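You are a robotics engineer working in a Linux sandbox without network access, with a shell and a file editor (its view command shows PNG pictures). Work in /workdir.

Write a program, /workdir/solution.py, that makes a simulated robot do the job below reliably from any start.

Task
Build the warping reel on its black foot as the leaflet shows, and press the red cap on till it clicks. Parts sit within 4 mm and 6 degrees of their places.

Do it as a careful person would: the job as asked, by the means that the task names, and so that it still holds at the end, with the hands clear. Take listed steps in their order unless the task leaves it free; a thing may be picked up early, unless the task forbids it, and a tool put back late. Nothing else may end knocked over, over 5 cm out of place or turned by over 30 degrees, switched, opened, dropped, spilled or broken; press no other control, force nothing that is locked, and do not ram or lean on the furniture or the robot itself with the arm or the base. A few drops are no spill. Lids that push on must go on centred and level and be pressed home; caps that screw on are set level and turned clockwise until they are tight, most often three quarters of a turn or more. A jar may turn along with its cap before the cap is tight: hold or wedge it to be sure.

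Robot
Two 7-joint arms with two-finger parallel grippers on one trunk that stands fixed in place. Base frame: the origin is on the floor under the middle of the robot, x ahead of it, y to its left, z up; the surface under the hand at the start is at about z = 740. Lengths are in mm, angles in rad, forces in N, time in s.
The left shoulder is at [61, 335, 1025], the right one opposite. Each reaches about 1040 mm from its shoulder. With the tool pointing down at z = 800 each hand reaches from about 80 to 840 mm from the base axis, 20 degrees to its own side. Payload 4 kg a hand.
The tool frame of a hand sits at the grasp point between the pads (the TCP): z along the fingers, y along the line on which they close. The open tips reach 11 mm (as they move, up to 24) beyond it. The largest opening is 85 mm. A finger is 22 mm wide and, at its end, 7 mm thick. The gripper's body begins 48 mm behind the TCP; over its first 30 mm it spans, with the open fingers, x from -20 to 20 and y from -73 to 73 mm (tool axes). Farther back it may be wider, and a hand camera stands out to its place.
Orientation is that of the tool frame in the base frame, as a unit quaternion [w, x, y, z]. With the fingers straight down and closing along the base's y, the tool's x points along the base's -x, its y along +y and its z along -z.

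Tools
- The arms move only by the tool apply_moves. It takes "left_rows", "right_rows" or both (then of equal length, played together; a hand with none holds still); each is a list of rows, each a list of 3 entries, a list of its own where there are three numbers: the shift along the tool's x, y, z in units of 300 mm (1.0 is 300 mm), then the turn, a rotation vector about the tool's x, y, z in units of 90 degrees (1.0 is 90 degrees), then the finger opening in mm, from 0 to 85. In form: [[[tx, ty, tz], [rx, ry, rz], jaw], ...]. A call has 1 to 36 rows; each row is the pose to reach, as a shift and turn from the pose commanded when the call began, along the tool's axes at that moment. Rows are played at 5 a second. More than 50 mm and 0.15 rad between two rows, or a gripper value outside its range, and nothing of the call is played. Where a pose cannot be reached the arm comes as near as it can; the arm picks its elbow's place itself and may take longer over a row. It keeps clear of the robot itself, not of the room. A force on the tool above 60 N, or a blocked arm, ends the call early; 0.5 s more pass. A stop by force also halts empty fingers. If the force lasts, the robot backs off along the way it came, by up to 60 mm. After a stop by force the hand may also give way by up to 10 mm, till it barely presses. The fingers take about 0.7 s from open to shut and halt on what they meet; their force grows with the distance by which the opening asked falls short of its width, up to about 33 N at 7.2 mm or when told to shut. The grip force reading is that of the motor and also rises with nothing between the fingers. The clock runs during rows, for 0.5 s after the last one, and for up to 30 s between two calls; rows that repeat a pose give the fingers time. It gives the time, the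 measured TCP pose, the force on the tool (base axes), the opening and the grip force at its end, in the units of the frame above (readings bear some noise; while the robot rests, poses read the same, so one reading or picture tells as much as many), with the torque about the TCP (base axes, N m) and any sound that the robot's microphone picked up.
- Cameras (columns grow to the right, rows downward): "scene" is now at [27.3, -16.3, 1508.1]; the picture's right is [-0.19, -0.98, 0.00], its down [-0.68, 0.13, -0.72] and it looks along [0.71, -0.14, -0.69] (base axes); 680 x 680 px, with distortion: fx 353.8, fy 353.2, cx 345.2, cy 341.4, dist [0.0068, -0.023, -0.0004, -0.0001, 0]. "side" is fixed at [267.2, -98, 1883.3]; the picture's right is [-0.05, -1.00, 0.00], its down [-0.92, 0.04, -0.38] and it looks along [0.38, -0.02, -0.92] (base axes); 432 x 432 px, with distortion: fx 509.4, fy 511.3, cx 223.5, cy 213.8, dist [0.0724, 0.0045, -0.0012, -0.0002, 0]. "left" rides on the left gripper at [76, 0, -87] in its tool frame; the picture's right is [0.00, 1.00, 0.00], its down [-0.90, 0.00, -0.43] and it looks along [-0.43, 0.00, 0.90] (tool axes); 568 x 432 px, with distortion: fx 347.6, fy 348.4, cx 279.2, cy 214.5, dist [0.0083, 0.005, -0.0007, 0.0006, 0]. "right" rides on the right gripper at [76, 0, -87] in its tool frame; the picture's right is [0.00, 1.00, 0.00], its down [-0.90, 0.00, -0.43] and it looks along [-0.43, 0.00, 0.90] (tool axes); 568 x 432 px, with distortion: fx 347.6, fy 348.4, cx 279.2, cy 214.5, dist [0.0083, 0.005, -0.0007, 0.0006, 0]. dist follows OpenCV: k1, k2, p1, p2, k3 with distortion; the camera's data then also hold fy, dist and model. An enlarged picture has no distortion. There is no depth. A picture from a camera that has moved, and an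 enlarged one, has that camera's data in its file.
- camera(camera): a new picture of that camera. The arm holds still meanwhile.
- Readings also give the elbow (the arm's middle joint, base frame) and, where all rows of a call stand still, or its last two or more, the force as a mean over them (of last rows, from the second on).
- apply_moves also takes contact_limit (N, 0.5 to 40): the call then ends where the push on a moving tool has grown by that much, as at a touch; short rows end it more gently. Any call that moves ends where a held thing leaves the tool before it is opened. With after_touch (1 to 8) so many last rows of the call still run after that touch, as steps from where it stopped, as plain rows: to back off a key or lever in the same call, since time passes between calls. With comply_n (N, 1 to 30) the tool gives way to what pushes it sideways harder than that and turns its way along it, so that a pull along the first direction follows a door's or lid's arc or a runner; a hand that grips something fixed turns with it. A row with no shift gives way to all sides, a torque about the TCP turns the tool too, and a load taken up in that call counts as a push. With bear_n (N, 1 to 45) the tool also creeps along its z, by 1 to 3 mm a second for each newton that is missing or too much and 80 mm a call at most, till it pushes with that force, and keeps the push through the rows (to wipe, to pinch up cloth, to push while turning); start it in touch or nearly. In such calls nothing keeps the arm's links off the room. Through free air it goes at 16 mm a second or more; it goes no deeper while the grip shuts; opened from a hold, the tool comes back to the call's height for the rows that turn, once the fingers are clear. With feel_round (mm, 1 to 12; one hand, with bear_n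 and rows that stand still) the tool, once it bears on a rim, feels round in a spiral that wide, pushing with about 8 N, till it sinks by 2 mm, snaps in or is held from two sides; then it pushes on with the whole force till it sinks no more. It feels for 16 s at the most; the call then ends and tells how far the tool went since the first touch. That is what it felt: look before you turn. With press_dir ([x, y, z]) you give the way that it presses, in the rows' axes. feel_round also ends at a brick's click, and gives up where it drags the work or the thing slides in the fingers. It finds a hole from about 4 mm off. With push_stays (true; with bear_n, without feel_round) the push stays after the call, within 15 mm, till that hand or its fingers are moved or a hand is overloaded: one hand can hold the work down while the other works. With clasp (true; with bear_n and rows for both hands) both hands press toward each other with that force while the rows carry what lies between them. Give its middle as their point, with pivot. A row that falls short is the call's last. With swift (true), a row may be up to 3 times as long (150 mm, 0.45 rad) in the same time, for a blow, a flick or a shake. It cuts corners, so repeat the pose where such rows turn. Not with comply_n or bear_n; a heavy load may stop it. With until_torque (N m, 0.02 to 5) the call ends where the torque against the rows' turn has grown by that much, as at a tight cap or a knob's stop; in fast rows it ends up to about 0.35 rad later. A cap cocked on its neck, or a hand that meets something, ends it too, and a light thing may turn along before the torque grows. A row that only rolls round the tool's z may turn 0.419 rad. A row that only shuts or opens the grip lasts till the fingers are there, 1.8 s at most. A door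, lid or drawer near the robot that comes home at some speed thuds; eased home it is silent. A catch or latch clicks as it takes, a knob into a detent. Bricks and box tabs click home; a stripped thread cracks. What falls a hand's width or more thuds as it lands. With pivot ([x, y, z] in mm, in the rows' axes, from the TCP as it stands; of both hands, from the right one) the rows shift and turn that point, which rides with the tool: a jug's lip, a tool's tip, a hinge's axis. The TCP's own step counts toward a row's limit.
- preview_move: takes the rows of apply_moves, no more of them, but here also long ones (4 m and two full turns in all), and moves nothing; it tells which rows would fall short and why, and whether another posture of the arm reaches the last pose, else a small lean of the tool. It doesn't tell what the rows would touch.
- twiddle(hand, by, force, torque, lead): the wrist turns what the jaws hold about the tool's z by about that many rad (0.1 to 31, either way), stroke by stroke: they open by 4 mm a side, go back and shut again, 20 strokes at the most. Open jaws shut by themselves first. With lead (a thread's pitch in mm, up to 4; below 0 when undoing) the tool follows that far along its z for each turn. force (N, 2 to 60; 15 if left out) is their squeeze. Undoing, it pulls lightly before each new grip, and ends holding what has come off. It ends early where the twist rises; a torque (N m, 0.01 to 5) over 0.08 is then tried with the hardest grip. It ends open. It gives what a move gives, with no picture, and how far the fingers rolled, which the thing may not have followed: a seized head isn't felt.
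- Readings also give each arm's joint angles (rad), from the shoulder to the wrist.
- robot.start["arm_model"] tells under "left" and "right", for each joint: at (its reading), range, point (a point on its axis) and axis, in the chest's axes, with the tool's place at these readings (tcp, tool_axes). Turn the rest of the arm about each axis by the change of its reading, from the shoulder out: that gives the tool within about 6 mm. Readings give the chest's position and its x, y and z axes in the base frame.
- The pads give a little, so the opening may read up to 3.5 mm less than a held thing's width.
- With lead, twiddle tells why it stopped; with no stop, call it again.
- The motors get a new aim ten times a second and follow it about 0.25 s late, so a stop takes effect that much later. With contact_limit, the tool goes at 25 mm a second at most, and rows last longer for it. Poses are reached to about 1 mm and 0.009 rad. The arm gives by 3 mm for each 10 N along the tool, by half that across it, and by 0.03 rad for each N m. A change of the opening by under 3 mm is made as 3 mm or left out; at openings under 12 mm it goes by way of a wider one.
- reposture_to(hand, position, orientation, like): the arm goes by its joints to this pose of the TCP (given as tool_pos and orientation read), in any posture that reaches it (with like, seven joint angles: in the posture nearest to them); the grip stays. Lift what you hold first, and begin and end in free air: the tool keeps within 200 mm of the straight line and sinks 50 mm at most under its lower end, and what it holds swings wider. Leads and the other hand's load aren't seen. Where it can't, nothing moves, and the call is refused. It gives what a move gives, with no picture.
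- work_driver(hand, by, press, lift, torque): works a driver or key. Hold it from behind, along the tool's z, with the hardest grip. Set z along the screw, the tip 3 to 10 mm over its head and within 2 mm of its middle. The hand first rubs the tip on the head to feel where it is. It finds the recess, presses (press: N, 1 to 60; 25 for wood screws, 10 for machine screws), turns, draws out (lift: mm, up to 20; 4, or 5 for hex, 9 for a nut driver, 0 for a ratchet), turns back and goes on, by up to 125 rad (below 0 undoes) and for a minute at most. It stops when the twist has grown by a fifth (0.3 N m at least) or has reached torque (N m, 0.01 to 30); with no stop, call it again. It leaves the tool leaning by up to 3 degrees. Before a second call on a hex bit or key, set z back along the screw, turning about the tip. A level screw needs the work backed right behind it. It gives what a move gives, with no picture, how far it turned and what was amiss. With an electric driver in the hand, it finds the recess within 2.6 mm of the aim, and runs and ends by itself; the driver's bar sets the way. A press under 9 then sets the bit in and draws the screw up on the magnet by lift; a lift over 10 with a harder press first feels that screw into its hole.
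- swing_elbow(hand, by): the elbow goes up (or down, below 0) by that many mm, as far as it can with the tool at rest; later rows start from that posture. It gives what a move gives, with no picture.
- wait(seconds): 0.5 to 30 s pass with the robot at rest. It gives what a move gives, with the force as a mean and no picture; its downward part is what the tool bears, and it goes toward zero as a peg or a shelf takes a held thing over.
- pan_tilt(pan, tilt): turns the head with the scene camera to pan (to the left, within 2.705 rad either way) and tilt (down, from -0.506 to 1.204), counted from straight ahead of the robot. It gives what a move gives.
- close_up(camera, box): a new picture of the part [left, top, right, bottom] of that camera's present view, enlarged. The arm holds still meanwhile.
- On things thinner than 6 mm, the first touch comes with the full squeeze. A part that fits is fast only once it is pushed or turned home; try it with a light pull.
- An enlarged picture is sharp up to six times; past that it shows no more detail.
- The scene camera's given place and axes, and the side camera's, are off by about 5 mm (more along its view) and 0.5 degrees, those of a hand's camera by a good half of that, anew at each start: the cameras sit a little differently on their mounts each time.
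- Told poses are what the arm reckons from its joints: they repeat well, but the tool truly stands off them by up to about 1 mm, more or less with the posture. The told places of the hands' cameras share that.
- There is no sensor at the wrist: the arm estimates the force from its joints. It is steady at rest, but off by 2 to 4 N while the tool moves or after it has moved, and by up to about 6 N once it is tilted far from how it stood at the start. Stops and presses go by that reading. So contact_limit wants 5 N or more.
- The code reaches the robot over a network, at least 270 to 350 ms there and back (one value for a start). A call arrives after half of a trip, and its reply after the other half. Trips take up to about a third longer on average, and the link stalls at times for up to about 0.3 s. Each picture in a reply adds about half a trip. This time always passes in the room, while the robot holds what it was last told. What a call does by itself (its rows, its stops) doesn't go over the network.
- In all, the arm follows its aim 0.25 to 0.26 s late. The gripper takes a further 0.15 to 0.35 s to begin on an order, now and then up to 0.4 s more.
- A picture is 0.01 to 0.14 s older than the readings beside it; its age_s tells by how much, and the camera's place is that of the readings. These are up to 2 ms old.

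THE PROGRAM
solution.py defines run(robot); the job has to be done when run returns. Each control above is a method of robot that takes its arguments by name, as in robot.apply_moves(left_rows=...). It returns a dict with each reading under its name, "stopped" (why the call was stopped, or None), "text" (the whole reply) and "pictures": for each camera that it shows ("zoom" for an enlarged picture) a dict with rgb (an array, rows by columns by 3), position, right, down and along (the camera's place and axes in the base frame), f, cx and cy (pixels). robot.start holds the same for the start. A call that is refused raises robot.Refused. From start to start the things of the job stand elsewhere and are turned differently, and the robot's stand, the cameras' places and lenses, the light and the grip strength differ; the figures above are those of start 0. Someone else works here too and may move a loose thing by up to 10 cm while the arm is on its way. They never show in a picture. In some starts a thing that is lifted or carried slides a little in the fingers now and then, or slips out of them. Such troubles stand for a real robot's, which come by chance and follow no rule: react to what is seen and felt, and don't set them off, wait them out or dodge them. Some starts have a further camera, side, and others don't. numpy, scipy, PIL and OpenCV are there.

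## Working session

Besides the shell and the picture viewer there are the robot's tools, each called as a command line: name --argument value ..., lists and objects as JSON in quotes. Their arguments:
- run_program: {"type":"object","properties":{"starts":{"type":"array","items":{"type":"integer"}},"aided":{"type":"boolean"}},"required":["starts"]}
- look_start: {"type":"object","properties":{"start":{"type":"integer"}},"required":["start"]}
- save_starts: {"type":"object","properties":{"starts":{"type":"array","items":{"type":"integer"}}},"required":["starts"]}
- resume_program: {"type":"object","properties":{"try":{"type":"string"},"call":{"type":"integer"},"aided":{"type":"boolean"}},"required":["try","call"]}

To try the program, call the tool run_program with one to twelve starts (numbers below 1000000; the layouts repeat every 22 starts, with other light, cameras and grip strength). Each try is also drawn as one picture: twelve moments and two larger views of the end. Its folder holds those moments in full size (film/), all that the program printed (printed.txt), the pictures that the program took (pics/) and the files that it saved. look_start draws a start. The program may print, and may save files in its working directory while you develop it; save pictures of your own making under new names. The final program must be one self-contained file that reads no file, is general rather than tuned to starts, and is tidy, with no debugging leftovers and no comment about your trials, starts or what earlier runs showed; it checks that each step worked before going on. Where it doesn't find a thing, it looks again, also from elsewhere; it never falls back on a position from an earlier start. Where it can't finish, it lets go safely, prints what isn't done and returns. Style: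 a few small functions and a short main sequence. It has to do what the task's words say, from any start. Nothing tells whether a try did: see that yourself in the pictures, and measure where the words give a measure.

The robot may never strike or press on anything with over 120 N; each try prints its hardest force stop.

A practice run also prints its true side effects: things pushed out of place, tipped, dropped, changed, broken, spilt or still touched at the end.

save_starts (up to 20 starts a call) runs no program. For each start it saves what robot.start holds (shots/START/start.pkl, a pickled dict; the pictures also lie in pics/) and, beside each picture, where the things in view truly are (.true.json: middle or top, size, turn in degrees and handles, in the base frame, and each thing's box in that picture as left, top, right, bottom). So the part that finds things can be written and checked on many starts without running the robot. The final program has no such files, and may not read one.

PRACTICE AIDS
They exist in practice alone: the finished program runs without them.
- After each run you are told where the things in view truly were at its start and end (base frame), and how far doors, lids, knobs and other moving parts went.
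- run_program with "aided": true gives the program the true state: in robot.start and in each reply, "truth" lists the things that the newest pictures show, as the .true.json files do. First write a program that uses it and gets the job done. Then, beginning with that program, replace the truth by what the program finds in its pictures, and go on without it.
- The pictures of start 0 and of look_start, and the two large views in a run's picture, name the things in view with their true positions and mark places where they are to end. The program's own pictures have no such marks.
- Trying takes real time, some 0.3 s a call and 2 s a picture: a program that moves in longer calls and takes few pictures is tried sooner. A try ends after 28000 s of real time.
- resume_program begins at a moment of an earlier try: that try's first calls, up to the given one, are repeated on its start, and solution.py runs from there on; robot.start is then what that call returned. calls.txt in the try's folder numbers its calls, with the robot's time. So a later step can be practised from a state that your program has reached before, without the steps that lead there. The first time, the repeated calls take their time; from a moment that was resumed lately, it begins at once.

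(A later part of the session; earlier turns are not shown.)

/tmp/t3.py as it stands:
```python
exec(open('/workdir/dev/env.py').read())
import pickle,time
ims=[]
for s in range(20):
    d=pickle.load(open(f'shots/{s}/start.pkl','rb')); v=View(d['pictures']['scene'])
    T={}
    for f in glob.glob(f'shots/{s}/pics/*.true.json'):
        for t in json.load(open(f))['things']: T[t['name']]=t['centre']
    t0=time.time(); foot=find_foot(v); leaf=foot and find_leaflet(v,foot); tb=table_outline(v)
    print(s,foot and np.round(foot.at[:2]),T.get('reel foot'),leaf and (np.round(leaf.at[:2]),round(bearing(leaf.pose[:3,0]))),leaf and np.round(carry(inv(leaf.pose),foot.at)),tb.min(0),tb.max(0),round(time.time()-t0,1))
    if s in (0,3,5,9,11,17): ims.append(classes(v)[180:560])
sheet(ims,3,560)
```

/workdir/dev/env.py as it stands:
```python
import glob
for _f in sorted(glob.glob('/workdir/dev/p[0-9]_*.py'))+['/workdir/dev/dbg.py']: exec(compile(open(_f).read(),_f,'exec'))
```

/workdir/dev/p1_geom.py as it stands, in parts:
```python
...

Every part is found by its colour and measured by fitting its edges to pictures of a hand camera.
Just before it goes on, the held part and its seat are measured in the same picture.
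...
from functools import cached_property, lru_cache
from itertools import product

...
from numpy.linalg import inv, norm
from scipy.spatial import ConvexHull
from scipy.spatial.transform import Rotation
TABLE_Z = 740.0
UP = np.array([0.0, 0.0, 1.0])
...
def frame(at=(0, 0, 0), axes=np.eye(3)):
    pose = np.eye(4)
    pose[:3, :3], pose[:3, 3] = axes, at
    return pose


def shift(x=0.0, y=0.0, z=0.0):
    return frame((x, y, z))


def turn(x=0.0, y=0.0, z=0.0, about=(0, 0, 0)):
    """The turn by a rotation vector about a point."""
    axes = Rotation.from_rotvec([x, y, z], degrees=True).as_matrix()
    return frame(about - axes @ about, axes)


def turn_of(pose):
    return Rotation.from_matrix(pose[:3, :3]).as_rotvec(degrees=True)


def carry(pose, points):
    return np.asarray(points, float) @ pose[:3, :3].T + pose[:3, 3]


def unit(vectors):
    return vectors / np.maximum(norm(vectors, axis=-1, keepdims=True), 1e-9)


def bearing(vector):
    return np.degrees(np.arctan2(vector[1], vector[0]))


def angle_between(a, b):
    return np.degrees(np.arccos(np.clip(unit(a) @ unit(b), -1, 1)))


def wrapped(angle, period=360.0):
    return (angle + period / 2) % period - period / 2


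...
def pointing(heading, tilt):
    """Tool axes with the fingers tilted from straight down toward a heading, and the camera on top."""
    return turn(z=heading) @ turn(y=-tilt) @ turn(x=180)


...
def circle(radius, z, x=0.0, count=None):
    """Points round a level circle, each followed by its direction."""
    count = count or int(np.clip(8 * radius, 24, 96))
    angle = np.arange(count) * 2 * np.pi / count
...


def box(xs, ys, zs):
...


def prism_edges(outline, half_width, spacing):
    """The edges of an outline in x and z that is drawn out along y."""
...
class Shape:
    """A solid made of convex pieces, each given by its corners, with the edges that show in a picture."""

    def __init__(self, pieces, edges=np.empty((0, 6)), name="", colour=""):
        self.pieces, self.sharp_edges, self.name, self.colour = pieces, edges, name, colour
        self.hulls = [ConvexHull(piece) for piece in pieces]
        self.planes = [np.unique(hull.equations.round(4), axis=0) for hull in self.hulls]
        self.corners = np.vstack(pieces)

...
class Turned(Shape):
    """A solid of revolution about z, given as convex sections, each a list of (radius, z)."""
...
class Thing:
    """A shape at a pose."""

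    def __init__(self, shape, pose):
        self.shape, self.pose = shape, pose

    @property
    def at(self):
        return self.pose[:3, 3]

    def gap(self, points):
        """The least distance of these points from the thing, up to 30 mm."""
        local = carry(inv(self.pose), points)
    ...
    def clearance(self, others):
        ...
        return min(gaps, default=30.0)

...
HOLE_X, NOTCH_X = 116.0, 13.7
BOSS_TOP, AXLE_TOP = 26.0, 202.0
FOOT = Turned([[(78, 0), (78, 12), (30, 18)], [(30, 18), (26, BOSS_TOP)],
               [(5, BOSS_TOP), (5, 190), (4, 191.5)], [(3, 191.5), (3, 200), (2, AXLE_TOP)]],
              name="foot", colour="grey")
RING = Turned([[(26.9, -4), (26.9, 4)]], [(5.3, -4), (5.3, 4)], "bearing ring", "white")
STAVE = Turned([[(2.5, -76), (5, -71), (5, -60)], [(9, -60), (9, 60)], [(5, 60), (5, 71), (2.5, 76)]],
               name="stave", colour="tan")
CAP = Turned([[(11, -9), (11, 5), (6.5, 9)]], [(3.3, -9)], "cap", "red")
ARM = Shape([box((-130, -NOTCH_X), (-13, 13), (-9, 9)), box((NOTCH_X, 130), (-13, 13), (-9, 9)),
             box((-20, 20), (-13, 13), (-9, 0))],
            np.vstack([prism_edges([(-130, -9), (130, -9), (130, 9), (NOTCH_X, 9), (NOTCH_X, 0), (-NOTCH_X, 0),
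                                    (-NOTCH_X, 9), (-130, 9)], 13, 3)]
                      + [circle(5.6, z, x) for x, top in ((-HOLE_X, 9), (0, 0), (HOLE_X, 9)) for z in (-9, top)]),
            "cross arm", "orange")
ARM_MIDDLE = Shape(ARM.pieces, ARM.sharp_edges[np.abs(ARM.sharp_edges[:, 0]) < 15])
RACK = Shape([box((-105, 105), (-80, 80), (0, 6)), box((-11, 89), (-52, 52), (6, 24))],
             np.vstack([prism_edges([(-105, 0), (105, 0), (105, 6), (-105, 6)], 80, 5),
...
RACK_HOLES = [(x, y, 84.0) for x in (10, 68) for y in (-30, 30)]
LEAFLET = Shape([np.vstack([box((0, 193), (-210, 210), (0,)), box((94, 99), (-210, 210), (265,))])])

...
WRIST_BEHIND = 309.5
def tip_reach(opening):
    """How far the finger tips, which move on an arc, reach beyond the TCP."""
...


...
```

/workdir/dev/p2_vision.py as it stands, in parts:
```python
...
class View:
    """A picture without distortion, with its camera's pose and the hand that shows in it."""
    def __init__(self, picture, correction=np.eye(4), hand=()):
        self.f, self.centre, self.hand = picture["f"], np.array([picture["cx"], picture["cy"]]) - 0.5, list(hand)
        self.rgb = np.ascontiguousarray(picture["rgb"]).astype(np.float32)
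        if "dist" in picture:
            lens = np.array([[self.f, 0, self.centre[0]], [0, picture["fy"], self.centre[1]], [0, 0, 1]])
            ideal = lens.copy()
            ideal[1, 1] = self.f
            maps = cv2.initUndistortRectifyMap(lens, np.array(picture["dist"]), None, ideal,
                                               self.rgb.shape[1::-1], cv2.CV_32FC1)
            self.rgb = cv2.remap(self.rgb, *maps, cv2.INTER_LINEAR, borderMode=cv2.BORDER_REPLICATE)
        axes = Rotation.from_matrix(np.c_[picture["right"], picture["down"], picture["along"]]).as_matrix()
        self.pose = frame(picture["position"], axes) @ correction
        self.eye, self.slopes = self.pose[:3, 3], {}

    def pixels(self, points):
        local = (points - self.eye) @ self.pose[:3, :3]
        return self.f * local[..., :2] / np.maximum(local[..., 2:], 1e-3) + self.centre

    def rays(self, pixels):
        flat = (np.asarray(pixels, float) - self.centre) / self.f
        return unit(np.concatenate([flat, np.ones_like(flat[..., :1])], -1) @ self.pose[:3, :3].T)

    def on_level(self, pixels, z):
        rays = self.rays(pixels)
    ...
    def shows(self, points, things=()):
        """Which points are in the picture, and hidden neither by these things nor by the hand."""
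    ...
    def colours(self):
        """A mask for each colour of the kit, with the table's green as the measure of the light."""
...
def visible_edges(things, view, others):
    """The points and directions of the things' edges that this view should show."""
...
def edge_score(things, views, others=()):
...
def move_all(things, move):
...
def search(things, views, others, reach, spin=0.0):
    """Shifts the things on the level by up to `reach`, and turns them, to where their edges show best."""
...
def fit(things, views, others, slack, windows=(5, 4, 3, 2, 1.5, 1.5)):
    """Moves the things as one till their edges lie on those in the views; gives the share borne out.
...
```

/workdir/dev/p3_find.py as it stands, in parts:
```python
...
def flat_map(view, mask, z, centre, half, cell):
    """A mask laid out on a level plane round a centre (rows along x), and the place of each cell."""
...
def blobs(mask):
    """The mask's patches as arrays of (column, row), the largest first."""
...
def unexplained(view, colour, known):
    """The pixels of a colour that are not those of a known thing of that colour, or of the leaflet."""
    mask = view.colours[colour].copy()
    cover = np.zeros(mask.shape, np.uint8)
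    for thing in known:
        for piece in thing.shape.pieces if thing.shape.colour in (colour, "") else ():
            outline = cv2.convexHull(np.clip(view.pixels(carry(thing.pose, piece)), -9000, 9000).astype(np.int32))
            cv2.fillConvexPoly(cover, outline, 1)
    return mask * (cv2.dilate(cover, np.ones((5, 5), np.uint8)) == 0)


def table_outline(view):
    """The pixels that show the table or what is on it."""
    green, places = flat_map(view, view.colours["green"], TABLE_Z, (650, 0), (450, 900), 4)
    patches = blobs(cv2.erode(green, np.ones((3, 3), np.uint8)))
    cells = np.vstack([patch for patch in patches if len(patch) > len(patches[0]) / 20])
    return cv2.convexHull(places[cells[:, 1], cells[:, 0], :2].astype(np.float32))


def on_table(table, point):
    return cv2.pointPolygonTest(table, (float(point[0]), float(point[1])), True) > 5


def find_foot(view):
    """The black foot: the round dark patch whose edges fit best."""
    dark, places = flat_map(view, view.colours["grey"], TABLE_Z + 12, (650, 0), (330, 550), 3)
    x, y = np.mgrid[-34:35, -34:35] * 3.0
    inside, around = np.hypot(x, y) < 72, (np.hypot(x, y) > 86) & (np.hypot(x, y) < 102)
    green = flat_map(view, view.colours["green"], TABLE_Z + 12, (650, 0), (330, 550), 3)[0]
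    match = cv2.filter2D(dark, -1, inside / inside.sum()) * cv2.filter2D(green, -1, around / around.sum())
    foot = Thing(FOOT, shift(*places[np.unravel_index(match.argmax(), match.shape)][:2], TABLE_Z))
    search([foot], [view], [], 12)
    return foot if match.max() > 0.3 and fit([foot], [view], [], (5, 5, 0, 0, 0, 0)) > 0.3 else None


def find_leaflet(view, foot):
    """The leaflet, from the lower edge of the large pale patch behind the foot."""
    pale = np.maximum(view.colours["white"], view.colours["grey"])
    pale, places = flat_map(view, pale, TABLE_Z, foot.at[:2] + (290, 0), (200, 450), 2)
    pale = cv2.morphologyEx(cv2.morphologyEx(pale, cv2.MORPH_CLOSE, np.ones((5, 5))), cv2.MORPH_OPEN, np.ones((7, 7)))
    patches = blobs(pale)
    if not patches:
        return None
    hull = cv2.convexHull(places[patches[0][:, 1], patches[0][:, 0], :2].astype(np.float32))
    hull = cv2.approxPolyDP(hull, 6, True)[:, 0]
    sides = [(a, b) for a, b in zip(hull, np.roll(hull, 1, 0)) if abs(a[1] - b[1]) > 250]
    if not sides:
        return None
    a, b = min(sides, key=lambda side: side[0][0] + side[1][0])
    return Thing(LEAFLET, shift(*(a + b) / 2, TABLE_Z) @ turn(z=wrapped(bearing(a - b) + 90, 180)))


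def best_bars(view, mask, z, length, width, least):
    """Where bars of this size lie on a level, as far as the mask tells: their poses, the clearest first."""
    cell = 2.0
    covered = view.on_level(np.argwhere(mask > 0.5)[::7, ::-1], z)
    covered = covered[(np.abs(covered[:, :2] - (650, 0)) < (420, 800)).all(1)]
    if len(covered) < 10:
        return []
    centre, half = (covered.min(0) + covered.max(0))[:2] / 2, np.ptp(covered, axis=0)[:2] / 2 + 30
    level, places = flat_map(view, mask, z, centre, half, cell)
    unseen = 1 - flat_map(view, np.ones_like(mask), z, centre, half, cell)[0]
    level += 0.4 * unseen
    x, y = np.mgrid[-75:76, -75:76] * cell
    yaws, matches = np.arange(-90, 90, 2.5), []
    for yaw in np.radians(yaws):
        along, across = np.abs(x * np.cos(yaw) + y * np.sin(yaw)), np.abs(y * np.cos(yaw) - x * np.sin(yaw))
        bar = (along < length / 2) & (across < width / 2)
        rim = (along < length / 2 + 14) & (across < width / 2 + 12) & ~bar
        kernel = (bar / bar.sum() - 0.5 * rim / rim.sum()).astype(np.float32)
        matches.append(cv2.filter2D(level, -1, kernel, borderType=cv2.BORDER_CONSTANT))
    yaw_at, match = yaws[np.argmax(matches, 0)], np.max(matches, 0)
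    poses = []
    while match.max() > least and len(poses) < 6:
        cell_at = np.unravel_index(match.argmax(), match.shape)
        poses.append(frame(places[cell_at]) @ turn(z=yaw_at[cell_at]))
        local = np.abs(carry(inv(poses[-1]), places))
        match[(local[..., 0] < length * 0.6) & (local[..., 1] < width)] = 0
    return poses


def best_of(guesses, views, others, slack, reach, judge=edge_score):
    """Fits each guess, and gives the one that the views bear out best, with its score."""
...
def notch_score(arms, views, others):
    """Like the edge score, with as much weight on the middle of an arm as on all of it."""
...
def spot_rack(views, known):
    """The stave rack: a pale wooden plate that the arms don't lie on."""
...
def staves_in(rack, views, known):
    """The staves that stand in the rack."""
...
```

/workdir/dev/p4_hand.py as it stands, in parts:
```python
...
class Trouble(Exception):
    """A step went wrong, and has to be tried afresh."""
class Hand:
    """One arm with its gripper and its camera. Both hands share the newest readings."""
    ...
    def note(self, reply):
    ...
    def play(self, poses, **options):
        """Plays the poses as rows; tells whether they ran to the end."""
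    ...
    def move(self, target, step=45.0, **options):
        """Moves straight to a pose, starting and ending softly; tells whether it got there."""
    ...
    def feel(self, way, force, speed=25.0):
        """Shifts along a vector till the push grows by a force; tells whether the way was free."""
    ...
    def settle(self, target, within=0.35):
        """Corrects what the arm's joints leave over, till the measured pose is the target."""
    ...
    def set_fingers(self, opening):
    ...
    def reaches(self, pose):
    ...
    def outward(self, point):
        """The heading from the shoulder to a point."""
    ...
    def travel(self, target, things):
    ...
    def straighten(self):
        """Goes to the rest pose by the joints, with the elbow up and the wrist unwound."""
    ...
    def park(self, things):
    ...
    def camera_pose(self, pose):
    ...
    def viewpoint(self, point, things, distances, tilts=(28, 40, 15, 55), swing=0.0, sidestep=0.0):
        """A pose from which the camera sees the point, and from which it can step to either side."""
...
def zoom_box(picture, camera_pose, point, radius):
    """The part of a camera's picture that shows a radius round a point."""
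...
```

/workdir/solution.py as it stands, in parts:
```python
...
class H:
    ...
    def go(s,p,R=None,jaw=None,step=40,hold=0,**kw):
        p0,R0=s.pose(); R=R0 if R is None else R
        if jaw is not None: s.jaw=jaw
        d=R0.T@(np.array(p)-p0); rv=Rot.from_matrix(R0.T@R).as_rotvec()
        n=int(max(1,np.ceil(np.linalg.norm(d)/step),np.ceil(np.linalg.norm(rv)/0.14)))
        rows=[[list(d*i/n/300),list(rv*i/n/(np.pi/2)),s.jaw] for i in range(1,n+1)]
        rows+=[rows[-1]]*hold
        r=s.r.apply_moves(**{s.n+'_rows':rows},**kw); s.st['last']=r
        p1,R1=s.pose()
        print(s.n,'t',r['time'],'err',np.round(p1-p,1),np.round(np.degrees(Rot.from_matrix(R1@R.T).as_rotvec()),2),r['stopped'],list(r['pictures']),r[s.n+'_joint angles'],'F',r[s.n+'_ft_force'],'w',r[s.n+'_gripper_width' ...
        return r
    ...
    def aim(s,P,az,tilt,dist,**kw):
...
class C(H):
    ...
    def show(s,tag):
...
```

View /tmp/m.png

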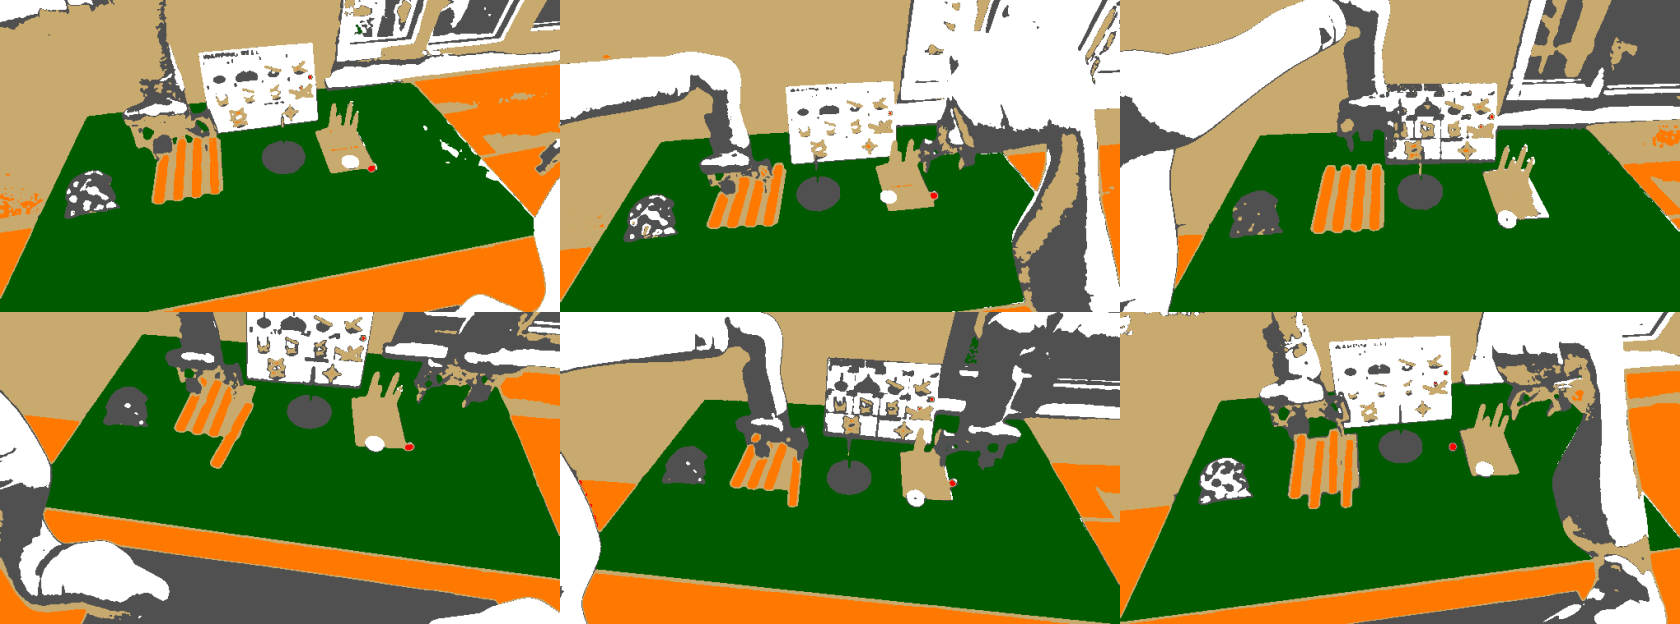

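```bash
cd /workdir; python3 - <<'EOF'
import re
s=open('dev/p3_find.py').read()
a=s.index('def table_outline'); b=s.index('def find_foot')
s=s[:a]+'''def table_outline(view):
    """The corners of the green table top."""
    green, places = flat_map(view, view.colours["green"], TABLE_Z, (650, 0), (450, 900), 4)
    patches = blobs(cv2.erode(green, np.ones((3, 3), np.uint8)))
    cells = np.vstack([patch for patch in patches if len(patch) > len(patches[0]) / 20])
    corners = cv2.convexHull(places[cells[:, 1], cells[:, 0], :2].astype(np.float32))[:, 0]
    return np.c_[corners, np.full(len(corners), TABLE_Z)]


'''+s[b:]
a=s.index('def find_leaflet'); b=s.index('def best_bars')
s=s[:a]+'''def find_leaflet(view, foot):
    """The leaflet, from the long pale strip that its lower edge makes on the table."""
    pale = np.maximum(view.colours["white"], unexplained(view, "grey", [foot])) * view.table
    strips = best_bars(view, cv2.morphologyEx(pale, cv2.MORPH_CLOSE, np.ones((5, 5))), TABLE_Z, 420, 30, 0.35)
    guesses = [Thing(LEAFLET, frame(strip[:3, 3]) @ turn(z=wrapped(bearing(strip[:3, 1]), 180)) @ shift(-15))
               for strip in strips[:3]]
    return best_of(guesses, [view], [foot], (5, 5, 0, 0, 0, 3), 20)[0] if guesses else None


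'''+s[b:]
s=s.replace('''    cell = 2.0
    covered''','''    cell = max(2.0, length / 130, width / 40)
    covered''')
s=s.replace('''    x, y = np.mgrid[-75:76, -75:76] * cell
''','''    count = int((np.hypot(length, width) / 2 + 16) / cell)
    x, y = np.mgrid[-count:count + 1, -count:count + 1] * cell
''')
s=s.replace('''    """The pixels of a colour that are not those of a known thing of that colour, or of the leaflet."""
    mask = view.colours[colour].copy()''','''    """The table's pixels of a colour, but for those of known things of that colour and of the leaflet."""
    mask = view.colours[colour] * view.table''')
open('dev/p3_find.py','w').write(s)
s=open('dev/p1_geom.py').read()
s=s.replace('''box((94, 99), (-210, 210), (265,))])])''','''box((94, 99), (-210, 210), (265,))])],
                prism_edges([(0, 0), (96, 265)], 210, 8))''')
open('dev/p1_geom.py','w').write(s)
s=open('dev/p2_vision.py').read()
s=s.replace('''        self.eye, self.slopes = self.pose[:3, 3], {}
''','''        self.eye, self.slopes = self.pose[:3, 3], {}
        self.table = np.ones(self.rgb.shape[:2], np.float32)

    def keep_to(self, corners):
        """Marks the pixels that show the table, given its corners."""
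        grid = np.dstack(np.meshgrid(*(np.arange(size) for size in self.table.shape[::-1])))
        places, planes = self.on_level(grid[::4, ::4], TABLE_Z)[..., :2], ConvexHull(corners[:, :2]).equations
        inside = (places @ planes[:, :2].T + planes[:, 2]).max(2) < 0
        self.table = cv2.resize(inside.astype(np.float32), self.table.shape[::-1], interpolation=cv2.INTER_NEAREST)
        return self
''')
open('dev/p2_vision.py','w').write(s)
EOF
cat > dev/p5_grip.py <<'EOF'
# ---------------------------------------------------------------- choosing grips

WIDTH = {RING: 54, ARM: 26, STAVE: 18, CAP: 22}
TILTS = {RING: (55, 52, 58), ARM: (35, 40, 45), STAVE: (28, 34, 40, 22), CAP: (20, 27, 35)}


def low_grip(heading, tilt, width, height, depth):
    """The tool's pose round a spot: the pads' lowest corner at a height, and their middle at a depth over it."""
    pose, slope = pointing(heading, tilt), np.tan(np.radians(max(abs(tilt), 1)))
    ahead = (min(depth / slope, 22 * np.hypot(1, slope) - depth * slope) - depth * slope) / 2 * np.sign(tilt)
    corner = carry(pose, (-11 * np.sign(tilt), 0, tip_reach(width)))
    return frame(carry(turn(z=heading), (-ahead, 0, height)) - corner) @ pose


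def grips(shape, tilts):
    """The ways to hold a part, each as a cost and the tool's pose in the part's own axes."""
    for (rank, tilt), heading in product(enumerate(tilts), range(0, 360, 180 if shape is ARM else 15)):
        if shape is STAVE:
            yield rank, shift(z=44) @ pointing(heading, tilt) @ shift(z=-6)
        elif shape is ARM:
            for cost, back in ((0, 46), (1.5, 58), (3, 72)):
                yield rank + cost, turn(z=heading) @ shift(-back) @ low_grip(0, tilt, 26, -7, 9)
        else:
            bottom, depth = (-2.9, 4) if shape is RING else (-6.5, 8)
            for lift in (0, 1, 2):
                yield rank + 1.2 * lift, low_grip(heading, tilt, WIDTH[shape], bottom + lift, depth)


def has_room(hand, pose, opening, things, margin, rise):
    """Whether the empty hand can come straight down to a pose from a height over it."""
    return (hand.clearance(pose, things, opening, False) > 0.5
            and all(hand.clearance(shift(z=z) @ pose, things, opening, False) > margin
                    for z in np.linspace(9, rise, 2 + int(rise / 30))))


def awkwardness(hand, pose):
    """How far the hand is from pointing outward with its camera on top, and how stretched the arm is."""
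    off = abs(wrapped(bearing(pose[:3, 1]) + 90 - hand.outward(pose[:3, 3])))
    stretch = norm(pose[:3, 3] - WRIST_BEHIND * pose[:3, 2] - hand.shoulder)
    return (off / 50) ** 2 + max(stretch - 670, 0) / 25 + 4 * abs(pose[2, 1])


def best_pose(hand, options, opening, things, rise, margins=(7, 4, 1.5)):
    """Of (cost, tool pose, note), the cheapest that the hand can come down to; None if there is none."""
    options = [option for option in options
               if hand.reaches(option[1]) and hand.reaches(shift(z=rise + 8) @ option[1])]
    options.sort(key=lambda option: option[0] + awkwardness(hand, option[1]))
    for margin, option in product(margins, options):
        if has_room(hand, option[1], opening, things, margin, rise):
            return option
    return None


def seat_pose(hand, shape, grip, seat, things, rise):
    """The seat, turned as the part's symmetry allows, so that the hand can bring the part down onto it."""
    seats = [seat @ turn(z=spin) for spin in range(0, 360, 180 if shape is ARM else 15)]
    best = best_pose(hand, [(0, turned @ inv(grip), turned) for turned in seats], WIDTH[shape] + 10, things, rise)
    return None if best is None else best[2]


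EOF
cat > dev/p6_bench.py <<'EOF'
# ---------------------------------------------------------------- the work bench

HOVER = 42.0
ARM_LEVELS = (BOSS_TOP + 17, BOSS_TOP + 17, BOSS_TOP + 155, BOSS_TOP + 155)
CAP_LEVEL = 200.0


class Bench:
    """What is known of the things on the table, and the looks that keep it up to date."""

    def __init__(self, robot):
        self.robot, readings = robot, dict(robot.start)
        self.left, self.right = Hand(robot, "left", readings), Hand(robot, "right", readings)
        self.head_correction, self.table = np.eye(4), None
        self.foot = self.leaflet = self.rack = None
        self.built, self.loose = [], []

    def parts(self, shape):
        return [part for part in self.built if part.shape is shape]

    def fixed(self):
        return [thing for thing in (self.foot, self.leaflet, self.rack, *self.built) if thing]

    def things(self, but=None):
        return [thing for thing in self.fixed() + self.loose if thing is not but]

    def bring_in(self, hand):
        """Gets the other hand out of this one's way."""
        other = self.right if hand is self.left else self.left
        if norm(other.aim[:3, 3] - other.rest[:3, 3]) > 20:
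            other.park(self.things())

    def head_view(self, radius=620):
        for hand in (self.left, self.right):
            hand.park(self.things())
        part = zoom_box(self.head_picture, View(self.head_picture).pose, self.foot.at, radius)
        picture = self.robot.close_up(camera="scene", box=part)["pictures"]["zoom"]
        return View(picture, self.head_correction).keep_to(self.table)

    def find_fixtures(self):
        """Finds the table, the foot and the leaflet with the head's camera."""
        for hand in (self.left, self.right):
            hand.move(frame(hand.rest[:3, 3], hand.aim[:3, :3]))
            hand.straighten()
        for pan, tilt in ((0, 0.85), (0.15, 0.7), (-0.15, 0.95)):
            self.left.note(self.robot.pan_tilt(pan=pan, tilt=tilt))
            self.head_picture = self.robot.camera(camera="scene")["pictures"]["scene"]
            view = View(self.head_picture)
            self.table, self.foot = table_outline(view), find_foot(view)
            self.leaflet = self.foot and find_leaflet(view.keep_to(self.table), self.foot)
            if self.leaflet:
                return
        raise Trouble("the foot and the leaflet are not in sight")

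    def calibrate(self, hand):
        """Works out how the hand's camera sits on its mount, from looks at the foot."""
        self.bring_in(hand)
        marks, sights = np.array([(0, 0, 12), (0, 0, AXLE_TOP - 8)]), []
        for swing, tilt, distance in ((0, 45, 300), (45, 58, 230), (0, 28, 290), (-45, 58, 230)):
            pose = hand.viewpoint(self.foot.at + 80 * UP, self.things(), (distance, distance + 40),
                                  (tilt, tilt + 10), swing)
            hand.travel(pose, self.things())
            hand.play([hand.aim])
            view, foot = hand.view(), Thing(FOOT, self.foot.pose)
            search([foot], [view], [], 8 if sights else 30)
            fit([foot], [view], [], (5, 5, 5, 0, 0, 0))
            if fit([foot], [view], [], (5, 5, 5, 1, 1, 0)) > 0.35:
                sights.append((view.pose, carry(inv(view.pose) @ foot.pose, marks)))
                self.foot.pose = shift(*foot.at[:2], TABLE_Z)
        if len(sights) < 2:
            raise Trouble(f"the {hand.name} hand's camera doesn't see the foot")

        def misses(values):
            correction, foot = shift(*values[:3]) @ turn(*values[3:6]), shift(*values[6:], TABLE_Z)
            errors = [(carry(inv(pose @ correction) @ foot, marks) - seen) / (0.5, 0.5, 0.8) for pose, seen in sights]
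            return np.r_[np.ravel(errors), values[:6] / (2, 2, 3, 0.25, 0.25, 0.25)]

        values = least_squares(misses, np.r_[np.zeros(6), self.foot.at[:2]], loss="soft_l1").x
        hand.correction = hand.correction @ shift(*values[:3]) @ turn(*values[3:6])
        self.foot.pose = shift(*values[6:], TABLE_Z)

    def get_ready(self):
        self.find_fixtures()
        self.survey()
        seen_at, eye = self.foot.at.copy(), View(self.head_picture).pose
        self.calibrate(self.left)
        self.calibrate(self.right)
        offset = frame(self.foot.at - seen_at)
        self.head_correction, self.table = inv(eye) @ offset @ eye, carry(offset, self.table)
        move_all([thing for thing in self.things() if thing is not self.foot], offset)
        if self.rack:
            self.inspect(self.right, self.rack.at + 30 * UP, None)

    def scan(self, views, shapes):
        """Replaces what is known of these kinds of parts by what the views show."""
        for shape in shapes:
            known = [thing for thing in self.things() if thing in self.fixed() or thing.shape is not shape]
            if shape is STAVE:
                known = [thing for thing in known if thing is not self.rack]
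                racks = spot_rack(views, known)
                self.rack = racks[0] if racks else self.rack
                found = staves_in(self.rack, views, known) if racks else []
            else:
                found = {ARM: spot_arms, RING: spot_ring, CAP: spot_cap}[shape](views, known)
            for thing in found:
                thing.sure = len(views) > 1
            self.loose = found + [old for old in self.loose if old.shape is not shape or not (
                all(view.shows(old.at[None])[0] for view in views)
                or any(shape in (RING, CAP) or norm(new.at - old.at) < 22 for new in found))]

    def survey(self):
        self.scan([self.head_view()], (ARM, STAVE, RING, CAP))

    def inspect(self, hand, point, radius, shapes=(STAVE, RING, CAP)):
        """Looks at a place from two sides, and notes the parts there."""
        self.bring_in(hand)
        distances = (300, 350, 400) if radius is None else (200, 250, 300, 350)
        pose, views = hand.viewpoint(point, self.things(), distances, sidestep=45), []
        for y in (-45, 45):
            hand.travel(pose @ shift(y=y), self.things())
            views.append(hand.view(None if radius is None else point, radius).keep_to(self.table))
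        self.scan(views, shapes)

    def follow_reel(self, views, others):
        """Brings the place of the reel, and the turn of each of its arms, up to date."""
        reel, arms, staves = [self.foot, *self.built], self.parts(ARM), self.parts(STAVE)
        foot = Thing(FOOT, self.foot.pose)
        search([foot], views[:1], others + self.built, 10)
        score = fit([foot], views, others + self.built, (3, 3, 0, 0, 0, 0))
        if score < 0.3:
            raise Trouble("the foot is not where it was")
        move_all(reel, frame((foot.at - self.foot.at) * (1, 1, 0)))
        if arms:
            search(arms + staves, views[:1], others + [self.foot], 0, 25)
        for side in range(min(len(arms), 2)):
            group = arms[side::2] + staves[2 * side:2 * side + 2]
            fit(group, views, others + [part for part in reel if part not in group], (0, 0, 0, 0, 0, 2))

    def seat(self, shape):
        """Where the next part of this shape belongs."""
        arms, count = self.parts(ARM), len(self.parts(shape))
        if shape is STAVE:
            hole = carry(arms[count // 2].pose, (HOLE_X * (1 - 2 * (count % 2)), 0, 0))
            return shift(*hole[:2], TABLE_Z + ARM_LEVELS[0] + 69)
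        if shape is not ARM:
            return shift(*self.foot.at[:2], TABLE_Z + (BOSS_TOP + 4 if shape is RING else CAP_LEVEL))
        if count == 0:
            yaw = self.first_yaw()
        else:
            yaw = bearing(arms[0].pose[:3, 0]) + 90 if count == 1 else bearing(arms[count - 2].pose[:3, 0])
        return shift(*self.foot.at[:2], TABLE_Z + ARM_LEVELS[count]) @ turn(z=yaw) @ turn(x=180 * (count % 2))

    def first_yaw(self):
        """The turn for the lower cross that is clear of the leaflet and within the left hand's reach."""
        def cost(yaw):
            poses = [shift(*self.foot.at[:2], TABLE_Z + ARM_LEVELS[0]) @ turn(z=yaw + side) for side in (0, 90)]
            tools = [shift(-46, 0, 195) @ pointing(0, 40)] * 2
            room = min(Thing(ARM, pose).clearance([self.leaflet]) for pose in poses)
            return sum(awkwardness(self.left, pose @ tool) for pose, tool in zip(poses, tools)) + (30 - room) / 3
        return min(range(-110, 0, 5), key=cost)


EOF
cat > dev/p7_job.py <<'EOF'
# ---------------------------------------------------------------- taking a part

def upright(thing):
    """Turns the pose of a part that is the same both ways up so that its z points upward."""
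    if thing.shape in (RING, STAVE) and thing.pose[2, 2] < 0:
        thing.pose = thing.pose @ turn(x=180)


def rise_over(bench, shape, seat):
    """How far over its seat a part begins its way down."""
    if shape is STAVE:
        return 16 + 9.0
    return TABLE_Z + AXLE_TOP + 8 - (seat[2, 3] + shape.corners[:, 2].min())


def find(bench, hand, shape, suits):
    """A loose part of this shape that suits: seen before, or else looked for with the head and then the hand."""
    radius = {RING: 70, CAP: 45}.get(shape)

    def candidates(sure):
        things = [thing for thing in bench.loose if thing.shape is shape and thing.sure == sure]
        return sorted(things, key=lambda thing: norm(thing.at[:2] - hand.shoulder[:2]))

    def places():
        yield from (thing.at for thing in candidates(False))
        bench.survey()
        yield from (thing.at for thing in candidates(False))

    for place in chain([None], places()):
        if place is not None:
            bench.inspect(hand, place * (1, 1, 0) + UP * min(place[2], TABLE_Z + 30), radius, [shape])
        for thing in candidates(True):
            if suits(thing):
                return thing
    raise Trouble(f"no {shape.name} is to be found")


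def plan_grip(bench, hand, thing, seat):
    """A grip with which the hand can both take the part and bring it down on its seat."""
    shape, others = thing.shape, bench.things(but=thing)
    for tilt in TILTS[shape]:
        options = [(cost, thing.pose @ tool, tool) for cost, tool in grips(shape, [tilt])]
        best = best_pose(hand, options, WIDTH[shape] + 13, others, HOVER)
        if best and seat_pose(hand, shape, inv(best[2]), seat, others, rise_over(bench, shape, seat)) is not None:
            return best[2]
    return None


def take(bench, hand, thing, tool):
    """Looks at the part once more from just over it, then grips and lifts it."""
    shape, others = thing.shape, bench.things(but=thing)
    bench.bring_in(hand)
    hand.opening = WIDTH[shape] + 13
    hover = 75 if shape is STAVE else HOVER
    hand.travel(shift(z=hover) @ thing.pose @ tool, bench.things())
    thing.sure, seen = False, Thing(shape, thing.pose)
    views = [hand.view(None if shape is ARM else carry(thing.pose, 50 * UP * (shape is STAVE)), 38)]
    search([seen], views, others, 5)
    score = fit([seen], views, others, (2, 2, 0.4, 0.5, 0.5, 2 * (shape is ARM)))
    if score < 0.4 or (shape is ARM and notch_score([seen], views, others) < 0.5):
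        raise Trouble(f"the {shape.name} is not where it was")
    thing.pose = seen.pose
    target = thing.pose @ tool
    hand.move(shift(z=hover) @ target)
    free = hand.feel((14 - hover) * UP, 10)
    if free:
        hand.settle(shift(z=14) @ target, 0.6)
        free = hand.feel(-14 * UP, 7, 12) or hand.pose[2, 3] < target[2, 3] + 1.5
    if not free:
        hand.move(shift(z=30) @ hand.aim)
        raise Trouble(f"something is in the way of the fingers at the {shape.name}")
    hand.set_fingers(0)
    grip = inv(hand.pose) @ thing.pose
    hand.held, hand.grip = thing, shift(y=-carry(grip, tool[:3, 3] * (shape is STAVE))[1]) @ grip
    bench.loose.remove(thing)
    check_hold(hand)
    hand.move(shift(z=45) @ hand.aim, 15)
    check_hold(hand)


def holds(hand):
    return hand.held is not None and -4 < hand.width - WIDTH[hand.held.shape] < 2.5


def check_hold(hand):
    if not holds(hand):
        raise Trouble(f"the {hand.held.shape.name} is not in the fingers as it should be")


# ---------------------------------------------------------------- putting a part on

def measure_held(hand, views):
    """Finds how the part sits in the fingers, where it may have slid."""
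    shape, guesses = hand.held.shape, []
    pad = carry(hand.pose, (0, 0, 12))
    for angle in (0, -7, 7):
        guesses.append(Thing(shape, turn(*angle * hand.pose[:3, 1], about=pad) @ hand.held.pose))
    judge = notch_score if shape is ARM else edge_score
    best, score = best_of(guesses, views, [], (2, 2, 2, 3, 3, 2 * (shape is ARM)), 5, judge)
    if score < 0.4:
        raise Trouble(f"the {shape.name} doesn't show in the fingers")
    hand.held.pose, hand.grip = best.pose, inv(hand.pose) @ best.pose


def measure_seat(bench, hand, views, seat):
    """The seat as the views show it, from the hole or the axle's tip that the part goes on."""
    shape = hand.held.shape
    bench.follow_reel(views, [hand.held])
    now = bench.seat(shape)
    if shape is STAVE:
        mate = Thing(ARM_END, shift(*now[:2, 3], TABLE_Z + ARM_LEVELS[0]) @ turn(z=bearing(now[:3, 3] - bench.foot.at)))
    else:
        mate = Thing(AXLE_TIP, bench.foot.pose)
    if fit([mate], views[1:], [hand.held], (1, 1, 0.3, 0, 0, 0)) < 0.3:
        raise Trouble(f"the seat of the {shape.name} doesn't show")
    spin = wrapped(bearing(now[:3, 0]) - bearing(seat[:3, 0]), 180) if shape is ARM else 0
    return frame((*mate.at[:2], now[2, 3]), (turn(z=spin) @ seat)[:3, :3])


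def line_up(bench, hand):
    """Brings the held part exactly over its seat; gives the seat and the way down to it."""
    shape = hand.held.shape
    rise = rise_over(bench, shape, bench.seat(shape))
    seat = seat_pose(hand, shape, hand.grip, bench.seat(shape), bench.things(), rise)
    if seat is None:
        raise Trouble(f"the {shape.name} can't be brought to its seat with this grip")
    over = shift(z=rise) @ seat @ inv(hand.grip)
    aside = {RING: 38, ARM: 25, STAVE: 30, CAP: 24}[shape] * unit(over[:3, 1] * (1, 1, 0))
    stands = [shift(*side * aside + 6 * UP) @ over for side in (1, -1)]
    hand.travel(max(stands, key=lambda pose: hand.clearance(pose, bench.things()) * hand.reaches(pose)
                    - awkwardness(hand, pose)), bench.things())
    hand.play([hand.aim] * 2)
    check_hold(hand)
    mate = carry(frame(seat[:3, 3]), -60 * UP) if shape is STAVE else bench.foot.at + AXLE_TOP * UP
    end = carry(hand.held.pose, -50 * UP * (shape is STAVE))
    middle = unit(mate - hand.camera_pose(hand.pose)[:3, 3]) + unit(end - hand.camera_pose(hand.pose)[:3, 3])
    views = [hand.view(), hand.view(hand.camera_pose(hand.pose)[:3, 3] + 65 * middle, 36 if shape is RING else 30)]
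    measure_held(hand, views)
    seat = measure_seat(bench, hand, views, seat)
    over = shift(z=rise) @ seat @ inv(hand.grip)
    if not hand.move(over):
        raise Trouble(f"the {shape.name} was held up over its seat")
    hand.settle(over)
    return seat, rise


def lower(hand, seat):
    """Lowers the held part; gives how far over its seat it ends."""
    def left():
        return hand.held.at[2] - seat[2, 3]

    def down_to(height, force, speed):
        off = (seat[:3, 3] - hand.held.at) * (0.7, 0.7, 1)
        return hand.feel(off + height * UP, force, speed)

    if not hand.feel(-min(left() + 0.5, 34) * UP, 7, 10):
        return left()
    while left() > 16:
        if not down_to(max(left() - 45, 14), 10, 25):
            return left()
    if left() > 0:
        down_to(-0.8, 7, 10)
    return left()


def let_go(hand):
    hand.set_fingers(round(hand.width) + 12)
    hand.held = None
    hand.move(hand.aim @ shift(z=-32), 15)


def check_seated(bench, hand, shape, seat):
    """Looks whether the part that was let go sits in its place, and if so counts it to the reel."""
    part = Thing(shape, seat)
    views = [hand.view(None if shape is ARM else carry(seat, 55 * UP * (shape is STAVE)), 40)]
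    search([part], views, bench.fixed(), 3, 8 * (shape is ARM))
    score = fit([part], views, bench.fixed(), (2, 2, 4, 2, 2, 3 * (shape is ARM)))
    if score < 0.4 or abs(part.at[2] - seat[2, 3]) > 3.5 or angle_between(part.pose[:3, 2], seat[:3, 2]) > 5:
        raise Trouble(f"the {shape.name} doesn't sit in its place")
    part.pose = seat @ turn(z=turn_of(inv(seat) @ part.pose)[2] * (shape is ARM))
    bench.built.append(part)


def press_cap(hand, seat):
    down = hand.aim[:3, :3].T @ -UP
    hand.play([hand.aim] * 8, bear_n=28, press_dir=list(down))
    print(hand.readings["text"][:300], hand.readings.get("sound"))


def put_on(bench, hand):
    shape = hand.held.shape
    seat, rise = line_up(bench, hand)
    left = lower(hand, seat)
    check_hold(hand)
    if shape is CAP:
        press_cap(hand, seat)
    elif left > 2.5:
        hand.move(shift(z=rise - left) @ hand.aim, 15)
        raise Trouble(f"the {shape.name} stopped {left:.0f} mm over its seat")
    let_go(hand)
    check_seated(bench, hand, shape, seat)


def add_part(bench, shape):
    """Puts the next part of this shape on the reel; tells whether that worked."""
    hand = bench.left if shape is ARM else bench.right
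    for _ in range(4):
        try:
            if not holds(hand):
                hand.held, seat = None, bench.seat(shape)
                thing = find(bench, hand, shape, lambda part: shape is not ARM or part.pose[2, 2] * seat[2, 2] > 0.8)
                upright(thing)
                tool = plan_grip(bench, hand, thing, seat)
                if tool is None:
                    raise Trouble(f"the {shape.name} can't be taken as it lies")
                take(bench, hand, thing, tool)
            put_on(bench, hand)
            return True
        except Trouble as trouble:
            print(trouble)
    return False


def run(robot):
    bench = Bench(robot)
    bench.get_ready()
    for shape in (RING, ARM, ARM, STAVE, STAVE, STAVE, STAVE, ARM, ARM, CAP):
        if not add_part(bench, shape):
            print("not done:", shape.name)
            break
    for hand in (bench.left, bench.right):
        hand.park(bench.things())
EOF
python3 - <<'EOF'
s=open('/workdir/dev/p1_geom.py').read()
s=s.replace('from itertools import product','from itertools import chain, product').replace('from scipy.spatial import ConvexHull','from scipy.optimize import least_squares\nfrom scipy.spatial import ConvexHull')
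s=s.replace('''RACK = Shape(''','''ARM_END = Shape([box((-40, 14), (-13, 13), (-9, 9))],
                ARM.sharp_edges[ARM.sharp_edges[:, 0] > HOLE_X - 25] - (HOLE_X, 0, 0, 0, 0, 0))
AXLE_TIP = Turned([[(5, 188), *FOOT.sections[2][1:]], FOOT.sections[3]])
RACK = Shape(''')
s=s.replace('''    """A shape at a pose."""

    def __init__(self, shape, pose):
        self.shape, self.pose = shape, pose''','''    """A shape at a pose; `sure` tells that the pose was measured from close by."""

    def __init__(self, shape, pose):
        self.shape, self.pose, self.sure = shape, pose, False''')
open('/workdir/dev/p1_geom.py','w').write(s)
EOF
cat > dev/footer.py <<'EOF'


# ================================================================ DEV FOOTER
import time as _time, pickle as _pickle, traceback as _tb, inspect as _insp
_S = dict(n=0, bench=None, truth={}, t0=_time.time())
def _desc(t):
    return f"{t.shape.name or 'x'} {np.round(t.at,1).tolist()} yaw {bearing(t.pose[:3,0]):.1f} lean {np.round(np.degrees(np.arcsin(np.clip(t.pose[:2,2],-1,1))),1).tolist()}{'' if t.pose[2,2]>0 else ' DOWN'}"
def _log(*a):
    b=_S['bench']; print(f"[{b.left.readings.get('time',0):.0f}s #{_S['n']}]" if b else '', *a)
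class _Robot:
    def __init__(s, r): s._r=r; s.start=r.start
    def __getattr__(s, name):
        f=getattr(s._r,name)
        if not callable(f): return f
        def g(**k):
            r=f(**k); _S['n']+=1
            if 'truth' in r: _S['truth']=r['truth']
            if r.get('stopped'): _log('   stopped:',r['stopped'][:110])
            for key in r:
                if 'sound' in key or 'hear' in key: _log('   SOUND',r[key])
            for p in r.get('pictures',{}).values(): p['call']=_S['n']
            return r
        return g
def _ov(tag, things, views, others=()):
    ims=[]
    for view in views:
        im=np.clip(view.rgb,0,255).astype(np.uint8)[:,:,::-1].copy()
        for t in things:
            P,_=visible_edges([t],view,[o for o in list(others)+list(things) if o is not t])
            for u,v in view.pixels(P): cv2.circle(im,(int(round(u*16)),int(round(v*16))),10,(255,255,0),-1,cv2.LINE_AA,4)
        ims.append(cv2.copyMakeBorder(im,0,max(0,440-im.shape[0]),0,0,cv2.BORDER_CONSTANT))
    h=min(i.shape[0] for i in ims)
    cv2.imwrite(f"ov_{_S['n']:03d}_{tag}.jpg",np.hstack([i[:h] for i in ims]),[1,88])
_names={id(v):k for k,v in list(globals().items()) if isinstance(v,Shape)}
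def _dump(tag, views, **extra):
    b=_S['bench']; T=lambda t:t and (_names[id(t.shape)],t.pose.copy(),t.sure)
    _pickle.dump(dict(tag=tag,views=[(v._call,v._corr,v._hand) for v in views],foot=T(b.foot),leaflet=T(b.leaflet),rack=T(b.rack),built=[T(t) for t in b.built],loose=[T(t) for t in b.loose],table=b.table,
        hands={h.name:(h.pose,T(h.held),h.grip,h.correction) for h in (b.left,b.right)},truth=_S['truth'],**extra),open(f"st_{_S['n']:03d}_{tag}.pkl",'wb'))
_vi=View.__init__
def _view_init(s,picture,correction=np.eye(4),hand=()):
    _vi(s,picture,correction,hand); s._call=np.array(picture['position']).tolist()+[picture['f'],picture['cx'],picture['cy']]; s._corr=correction; s._hand=(hand[0].pose,hand[0].shape.corners[:,1].max()*2-15) if len(hand) else None
View.__init__=_view_init
def _wrap(owner,name,after=None,before=None):
    f=owner[name] if isinstance(owner,dict) else getattr(owner,name)
    def g(*a,**k):
        if before: before(*a,**k)
        r=None
        try:
            r=f(*a,**k); return r
        finally:
            if after:
                try: after(r,*a,**k)
                except Exception: _tb.print_exc()
    if isinstance(owner,dict): owner[name]=g
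    else: setattr(owner,name,g)
_G=globals()
_wrap(Bench,'__init__',lambda r,b,*a:_S.update(bench=b))
_wrap(Bench,'find_fixtures',lambda r,b:_log('fixtures',_desc(b.foot),_desc(b.leaflet)))
_wrap(Bench,'calibrate',lambda r,b,h:_log('calib',h.name,np.round(h.correction[:3,3],2),np.round(turn_of(h.correction),2),_desc(b.foot)))
def _after_scan(r,b,views,shapes):
    _log('scan',len(views),[s.name for s in shapes]); _ov('scan',b.things(),views)
    for t in b.loose+[b.rack]*(STAVE in shapes and b.rack is not None):
        if t.shape in shapes or t is b.rack: _log('     ',_desc(t),t.sure,round(edge_score([t],views,b.things(but=t)),2))
_wrap(Bench,'scan',_after_scan,lambda b,views,shapes:_dump('scan',views,shapes=[_names[id(s)] for s in shapes]))
def _after_fit(r,things,views,others,slack,*a,**k):
    who=_insp.stack()[2].function
    if who in ('take','check_seated','measure_seat','calibrate','follow_reel','check_reel'): _log('   fit',who,_desc(things[0]),r and round(r,2))
    if who in ('take','check_seated','calibrate'): _ov(who,things,views,others); _dump(who,views,thing=(_names[id(things[0].shape)],things[0].pose))
_wrap(_G,'fit',_after_fit)
def _tool(p): return f"at {np.round(p[:3,3],1).tolist()} head {wrapped(bearing(p[:3,1])+90):.0f} tilt {np.degrees(np.arccos(-p[2,2])):.0f}"
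_wrap(_G,'take',lambda r,b,h,t,tool:_log('took',h.name,h.width,_tool(h.pose),h.readings[h.name+'_joint angles']),lambda b,h,t,tool:_log('TAKE',_desc(t),_tool(t.pose@tool)))
def _before_held(h,views): _S['g0']=h.held.pose.copy(); _dump('held',views)
_wrap(_G,'measure_held',lambda r,h,views:_log('held',_desc(h.held),'moved',np.round(h.held.at-_S['g0'][:3,3],1),np.round(turn_of(h.held.pose@inv(_S['g0'])),1),round(edge_score([h.held],views),2)),_before_held)
_wrap(_G,'measure_seat',lambda r,b,h,views,seat:(_log('seat',r is not None and np.round(r[:3,3],1),_tool(h.pose),h.readings[h.name+'_joint angles']),_ov('seat',[h.held,b.foot]+b.built,views)))
_wrap(_G,'lower',lambda r,h,seat:_log('lowered: left',r and round(r,1),'off',np.round(h.held.at-seat[:3,3],1),h.readings[h.name+'_ft_force']),lambda h,seat:_log('over: off',np.round(h.held.at-seat[:3,3],1)))
_run=run
def run(robot):
    try: _run(_Robot(robot))
    finally: _log('END wall',round(_time.time()-_S['t0']),'cpu',round(_time.process_time()))
EOF
cat > dev/build.sh <<'EOF'
#!/bin/bash
cd /workdir; cat dev/p[0-9]_*.py > solution.py
[ "$1" = final ] || cat dev/footer.py >> solution.py
python3 -c "import ast;ast.parse(open('/workdir/solution.py').read())"; wc -l solution.py
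EOF
chmod +x dev/build.sh; dev/build.sh; sed -i 's/leaf=foot and find_leaflet(v,foot); tb=table_outline(v)/tb=table_outline(v); leaf=foot and find_leaflet(v.keep_to(tb),foot)/; s/,tb.min(0),tb.max(0)//' /tmp/t3.py; python3 /tmp/t3.py
```

```text
1337 solution.py
0 [ 687. -141.] [694.0, -137.0, 841.0] (array([ 856., -111.]), 0) [-169.  -30.    0.] 1.2
1 [617. -41.] [621.0, -50.0, 841.0] (array([759., -92.]), -2) [-144.   47.   -0.] 0.8
2 [ 661. -187.] [649.0, -177.0, 841.0] (array([ 882., -158.]), -1) [-221.  -32.    0.] 1.1
3 [697.  -6.] [695.0, -2.0, 841.0] (array([ 862., -122.]), -1) [-166.  114.   -0.] 1.1
4 [664.  38.] [668.0, 32.0, 841.0] (array([857.,  -1.]), 1) [-192.   43.    0.] 0.9
5 [671. -91.] [671.0, -93.0, 841.0] (array([ 811., -183.]), -1) [-141.   89.   -0.] 1.2
6 [ 605. -113.] None (array([821., -98.]), 1) [-216.  -11.    0.] 1.1
7 [629.  31.] [634.0, 35.0, 841.0] (array([802., -30.]), -2) [-175.   55.    0.] 1.0
8 [674.  41.] [688.0, 30.0, 841.0] (array([803.,  54.]), 1) [-129.  -10.   -0.] 0.9
9 [678.  17.] [673.0, 16.0, 841.0] (array([818.,  52.]), 1) [-140.  -32.    0.] 1.0
10 [ 598. -153.] None (array([842., -29.]), -6) [-229. -151.    0.] 1.0
11 [657.  52.] [661.0, 52.0, 841.0] (array([858., -37.]), -2) [-204.   81.    0.] 1.1
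12 [545. -23.] [545.0, -25.0, 841.0] (array([ 762., -123.]), -1) [-220.   95.   -0.] 1.0
13 [634. -28.] [635.0, -22.0, 841.0] (array([821., -53.]), 0) [-187.   23.   -0.] 1.3
14 [ 681. -107.] [692.0, -118.0, 841.0] (array([ 853., -115.]), 0) [-172.    8.   -0.] 0.9
15 [666.  -5.] None (array([811.,   0.]), 1) [-146.   -3.    0.] 1.0
16 [ 581. -201.] [581.0, -207.0, 841.0] (array([ 767., -191.]), 2) [-186.   -2.    0.] 1.1
17 [682. -89.] [683.0, -86.0, 841.0] (array([ 493., -690.]), 58) [610. 156.  -0.] 1.1
18 [553. -66.] None (array([755., -49.]), 0) [-202.  -17.    0.] 1.2
19 [686. -44.] [686.0, -42.0, 841.0] (array([815., -10.]), -1) [-129.  -35.    0.] 1.0
```

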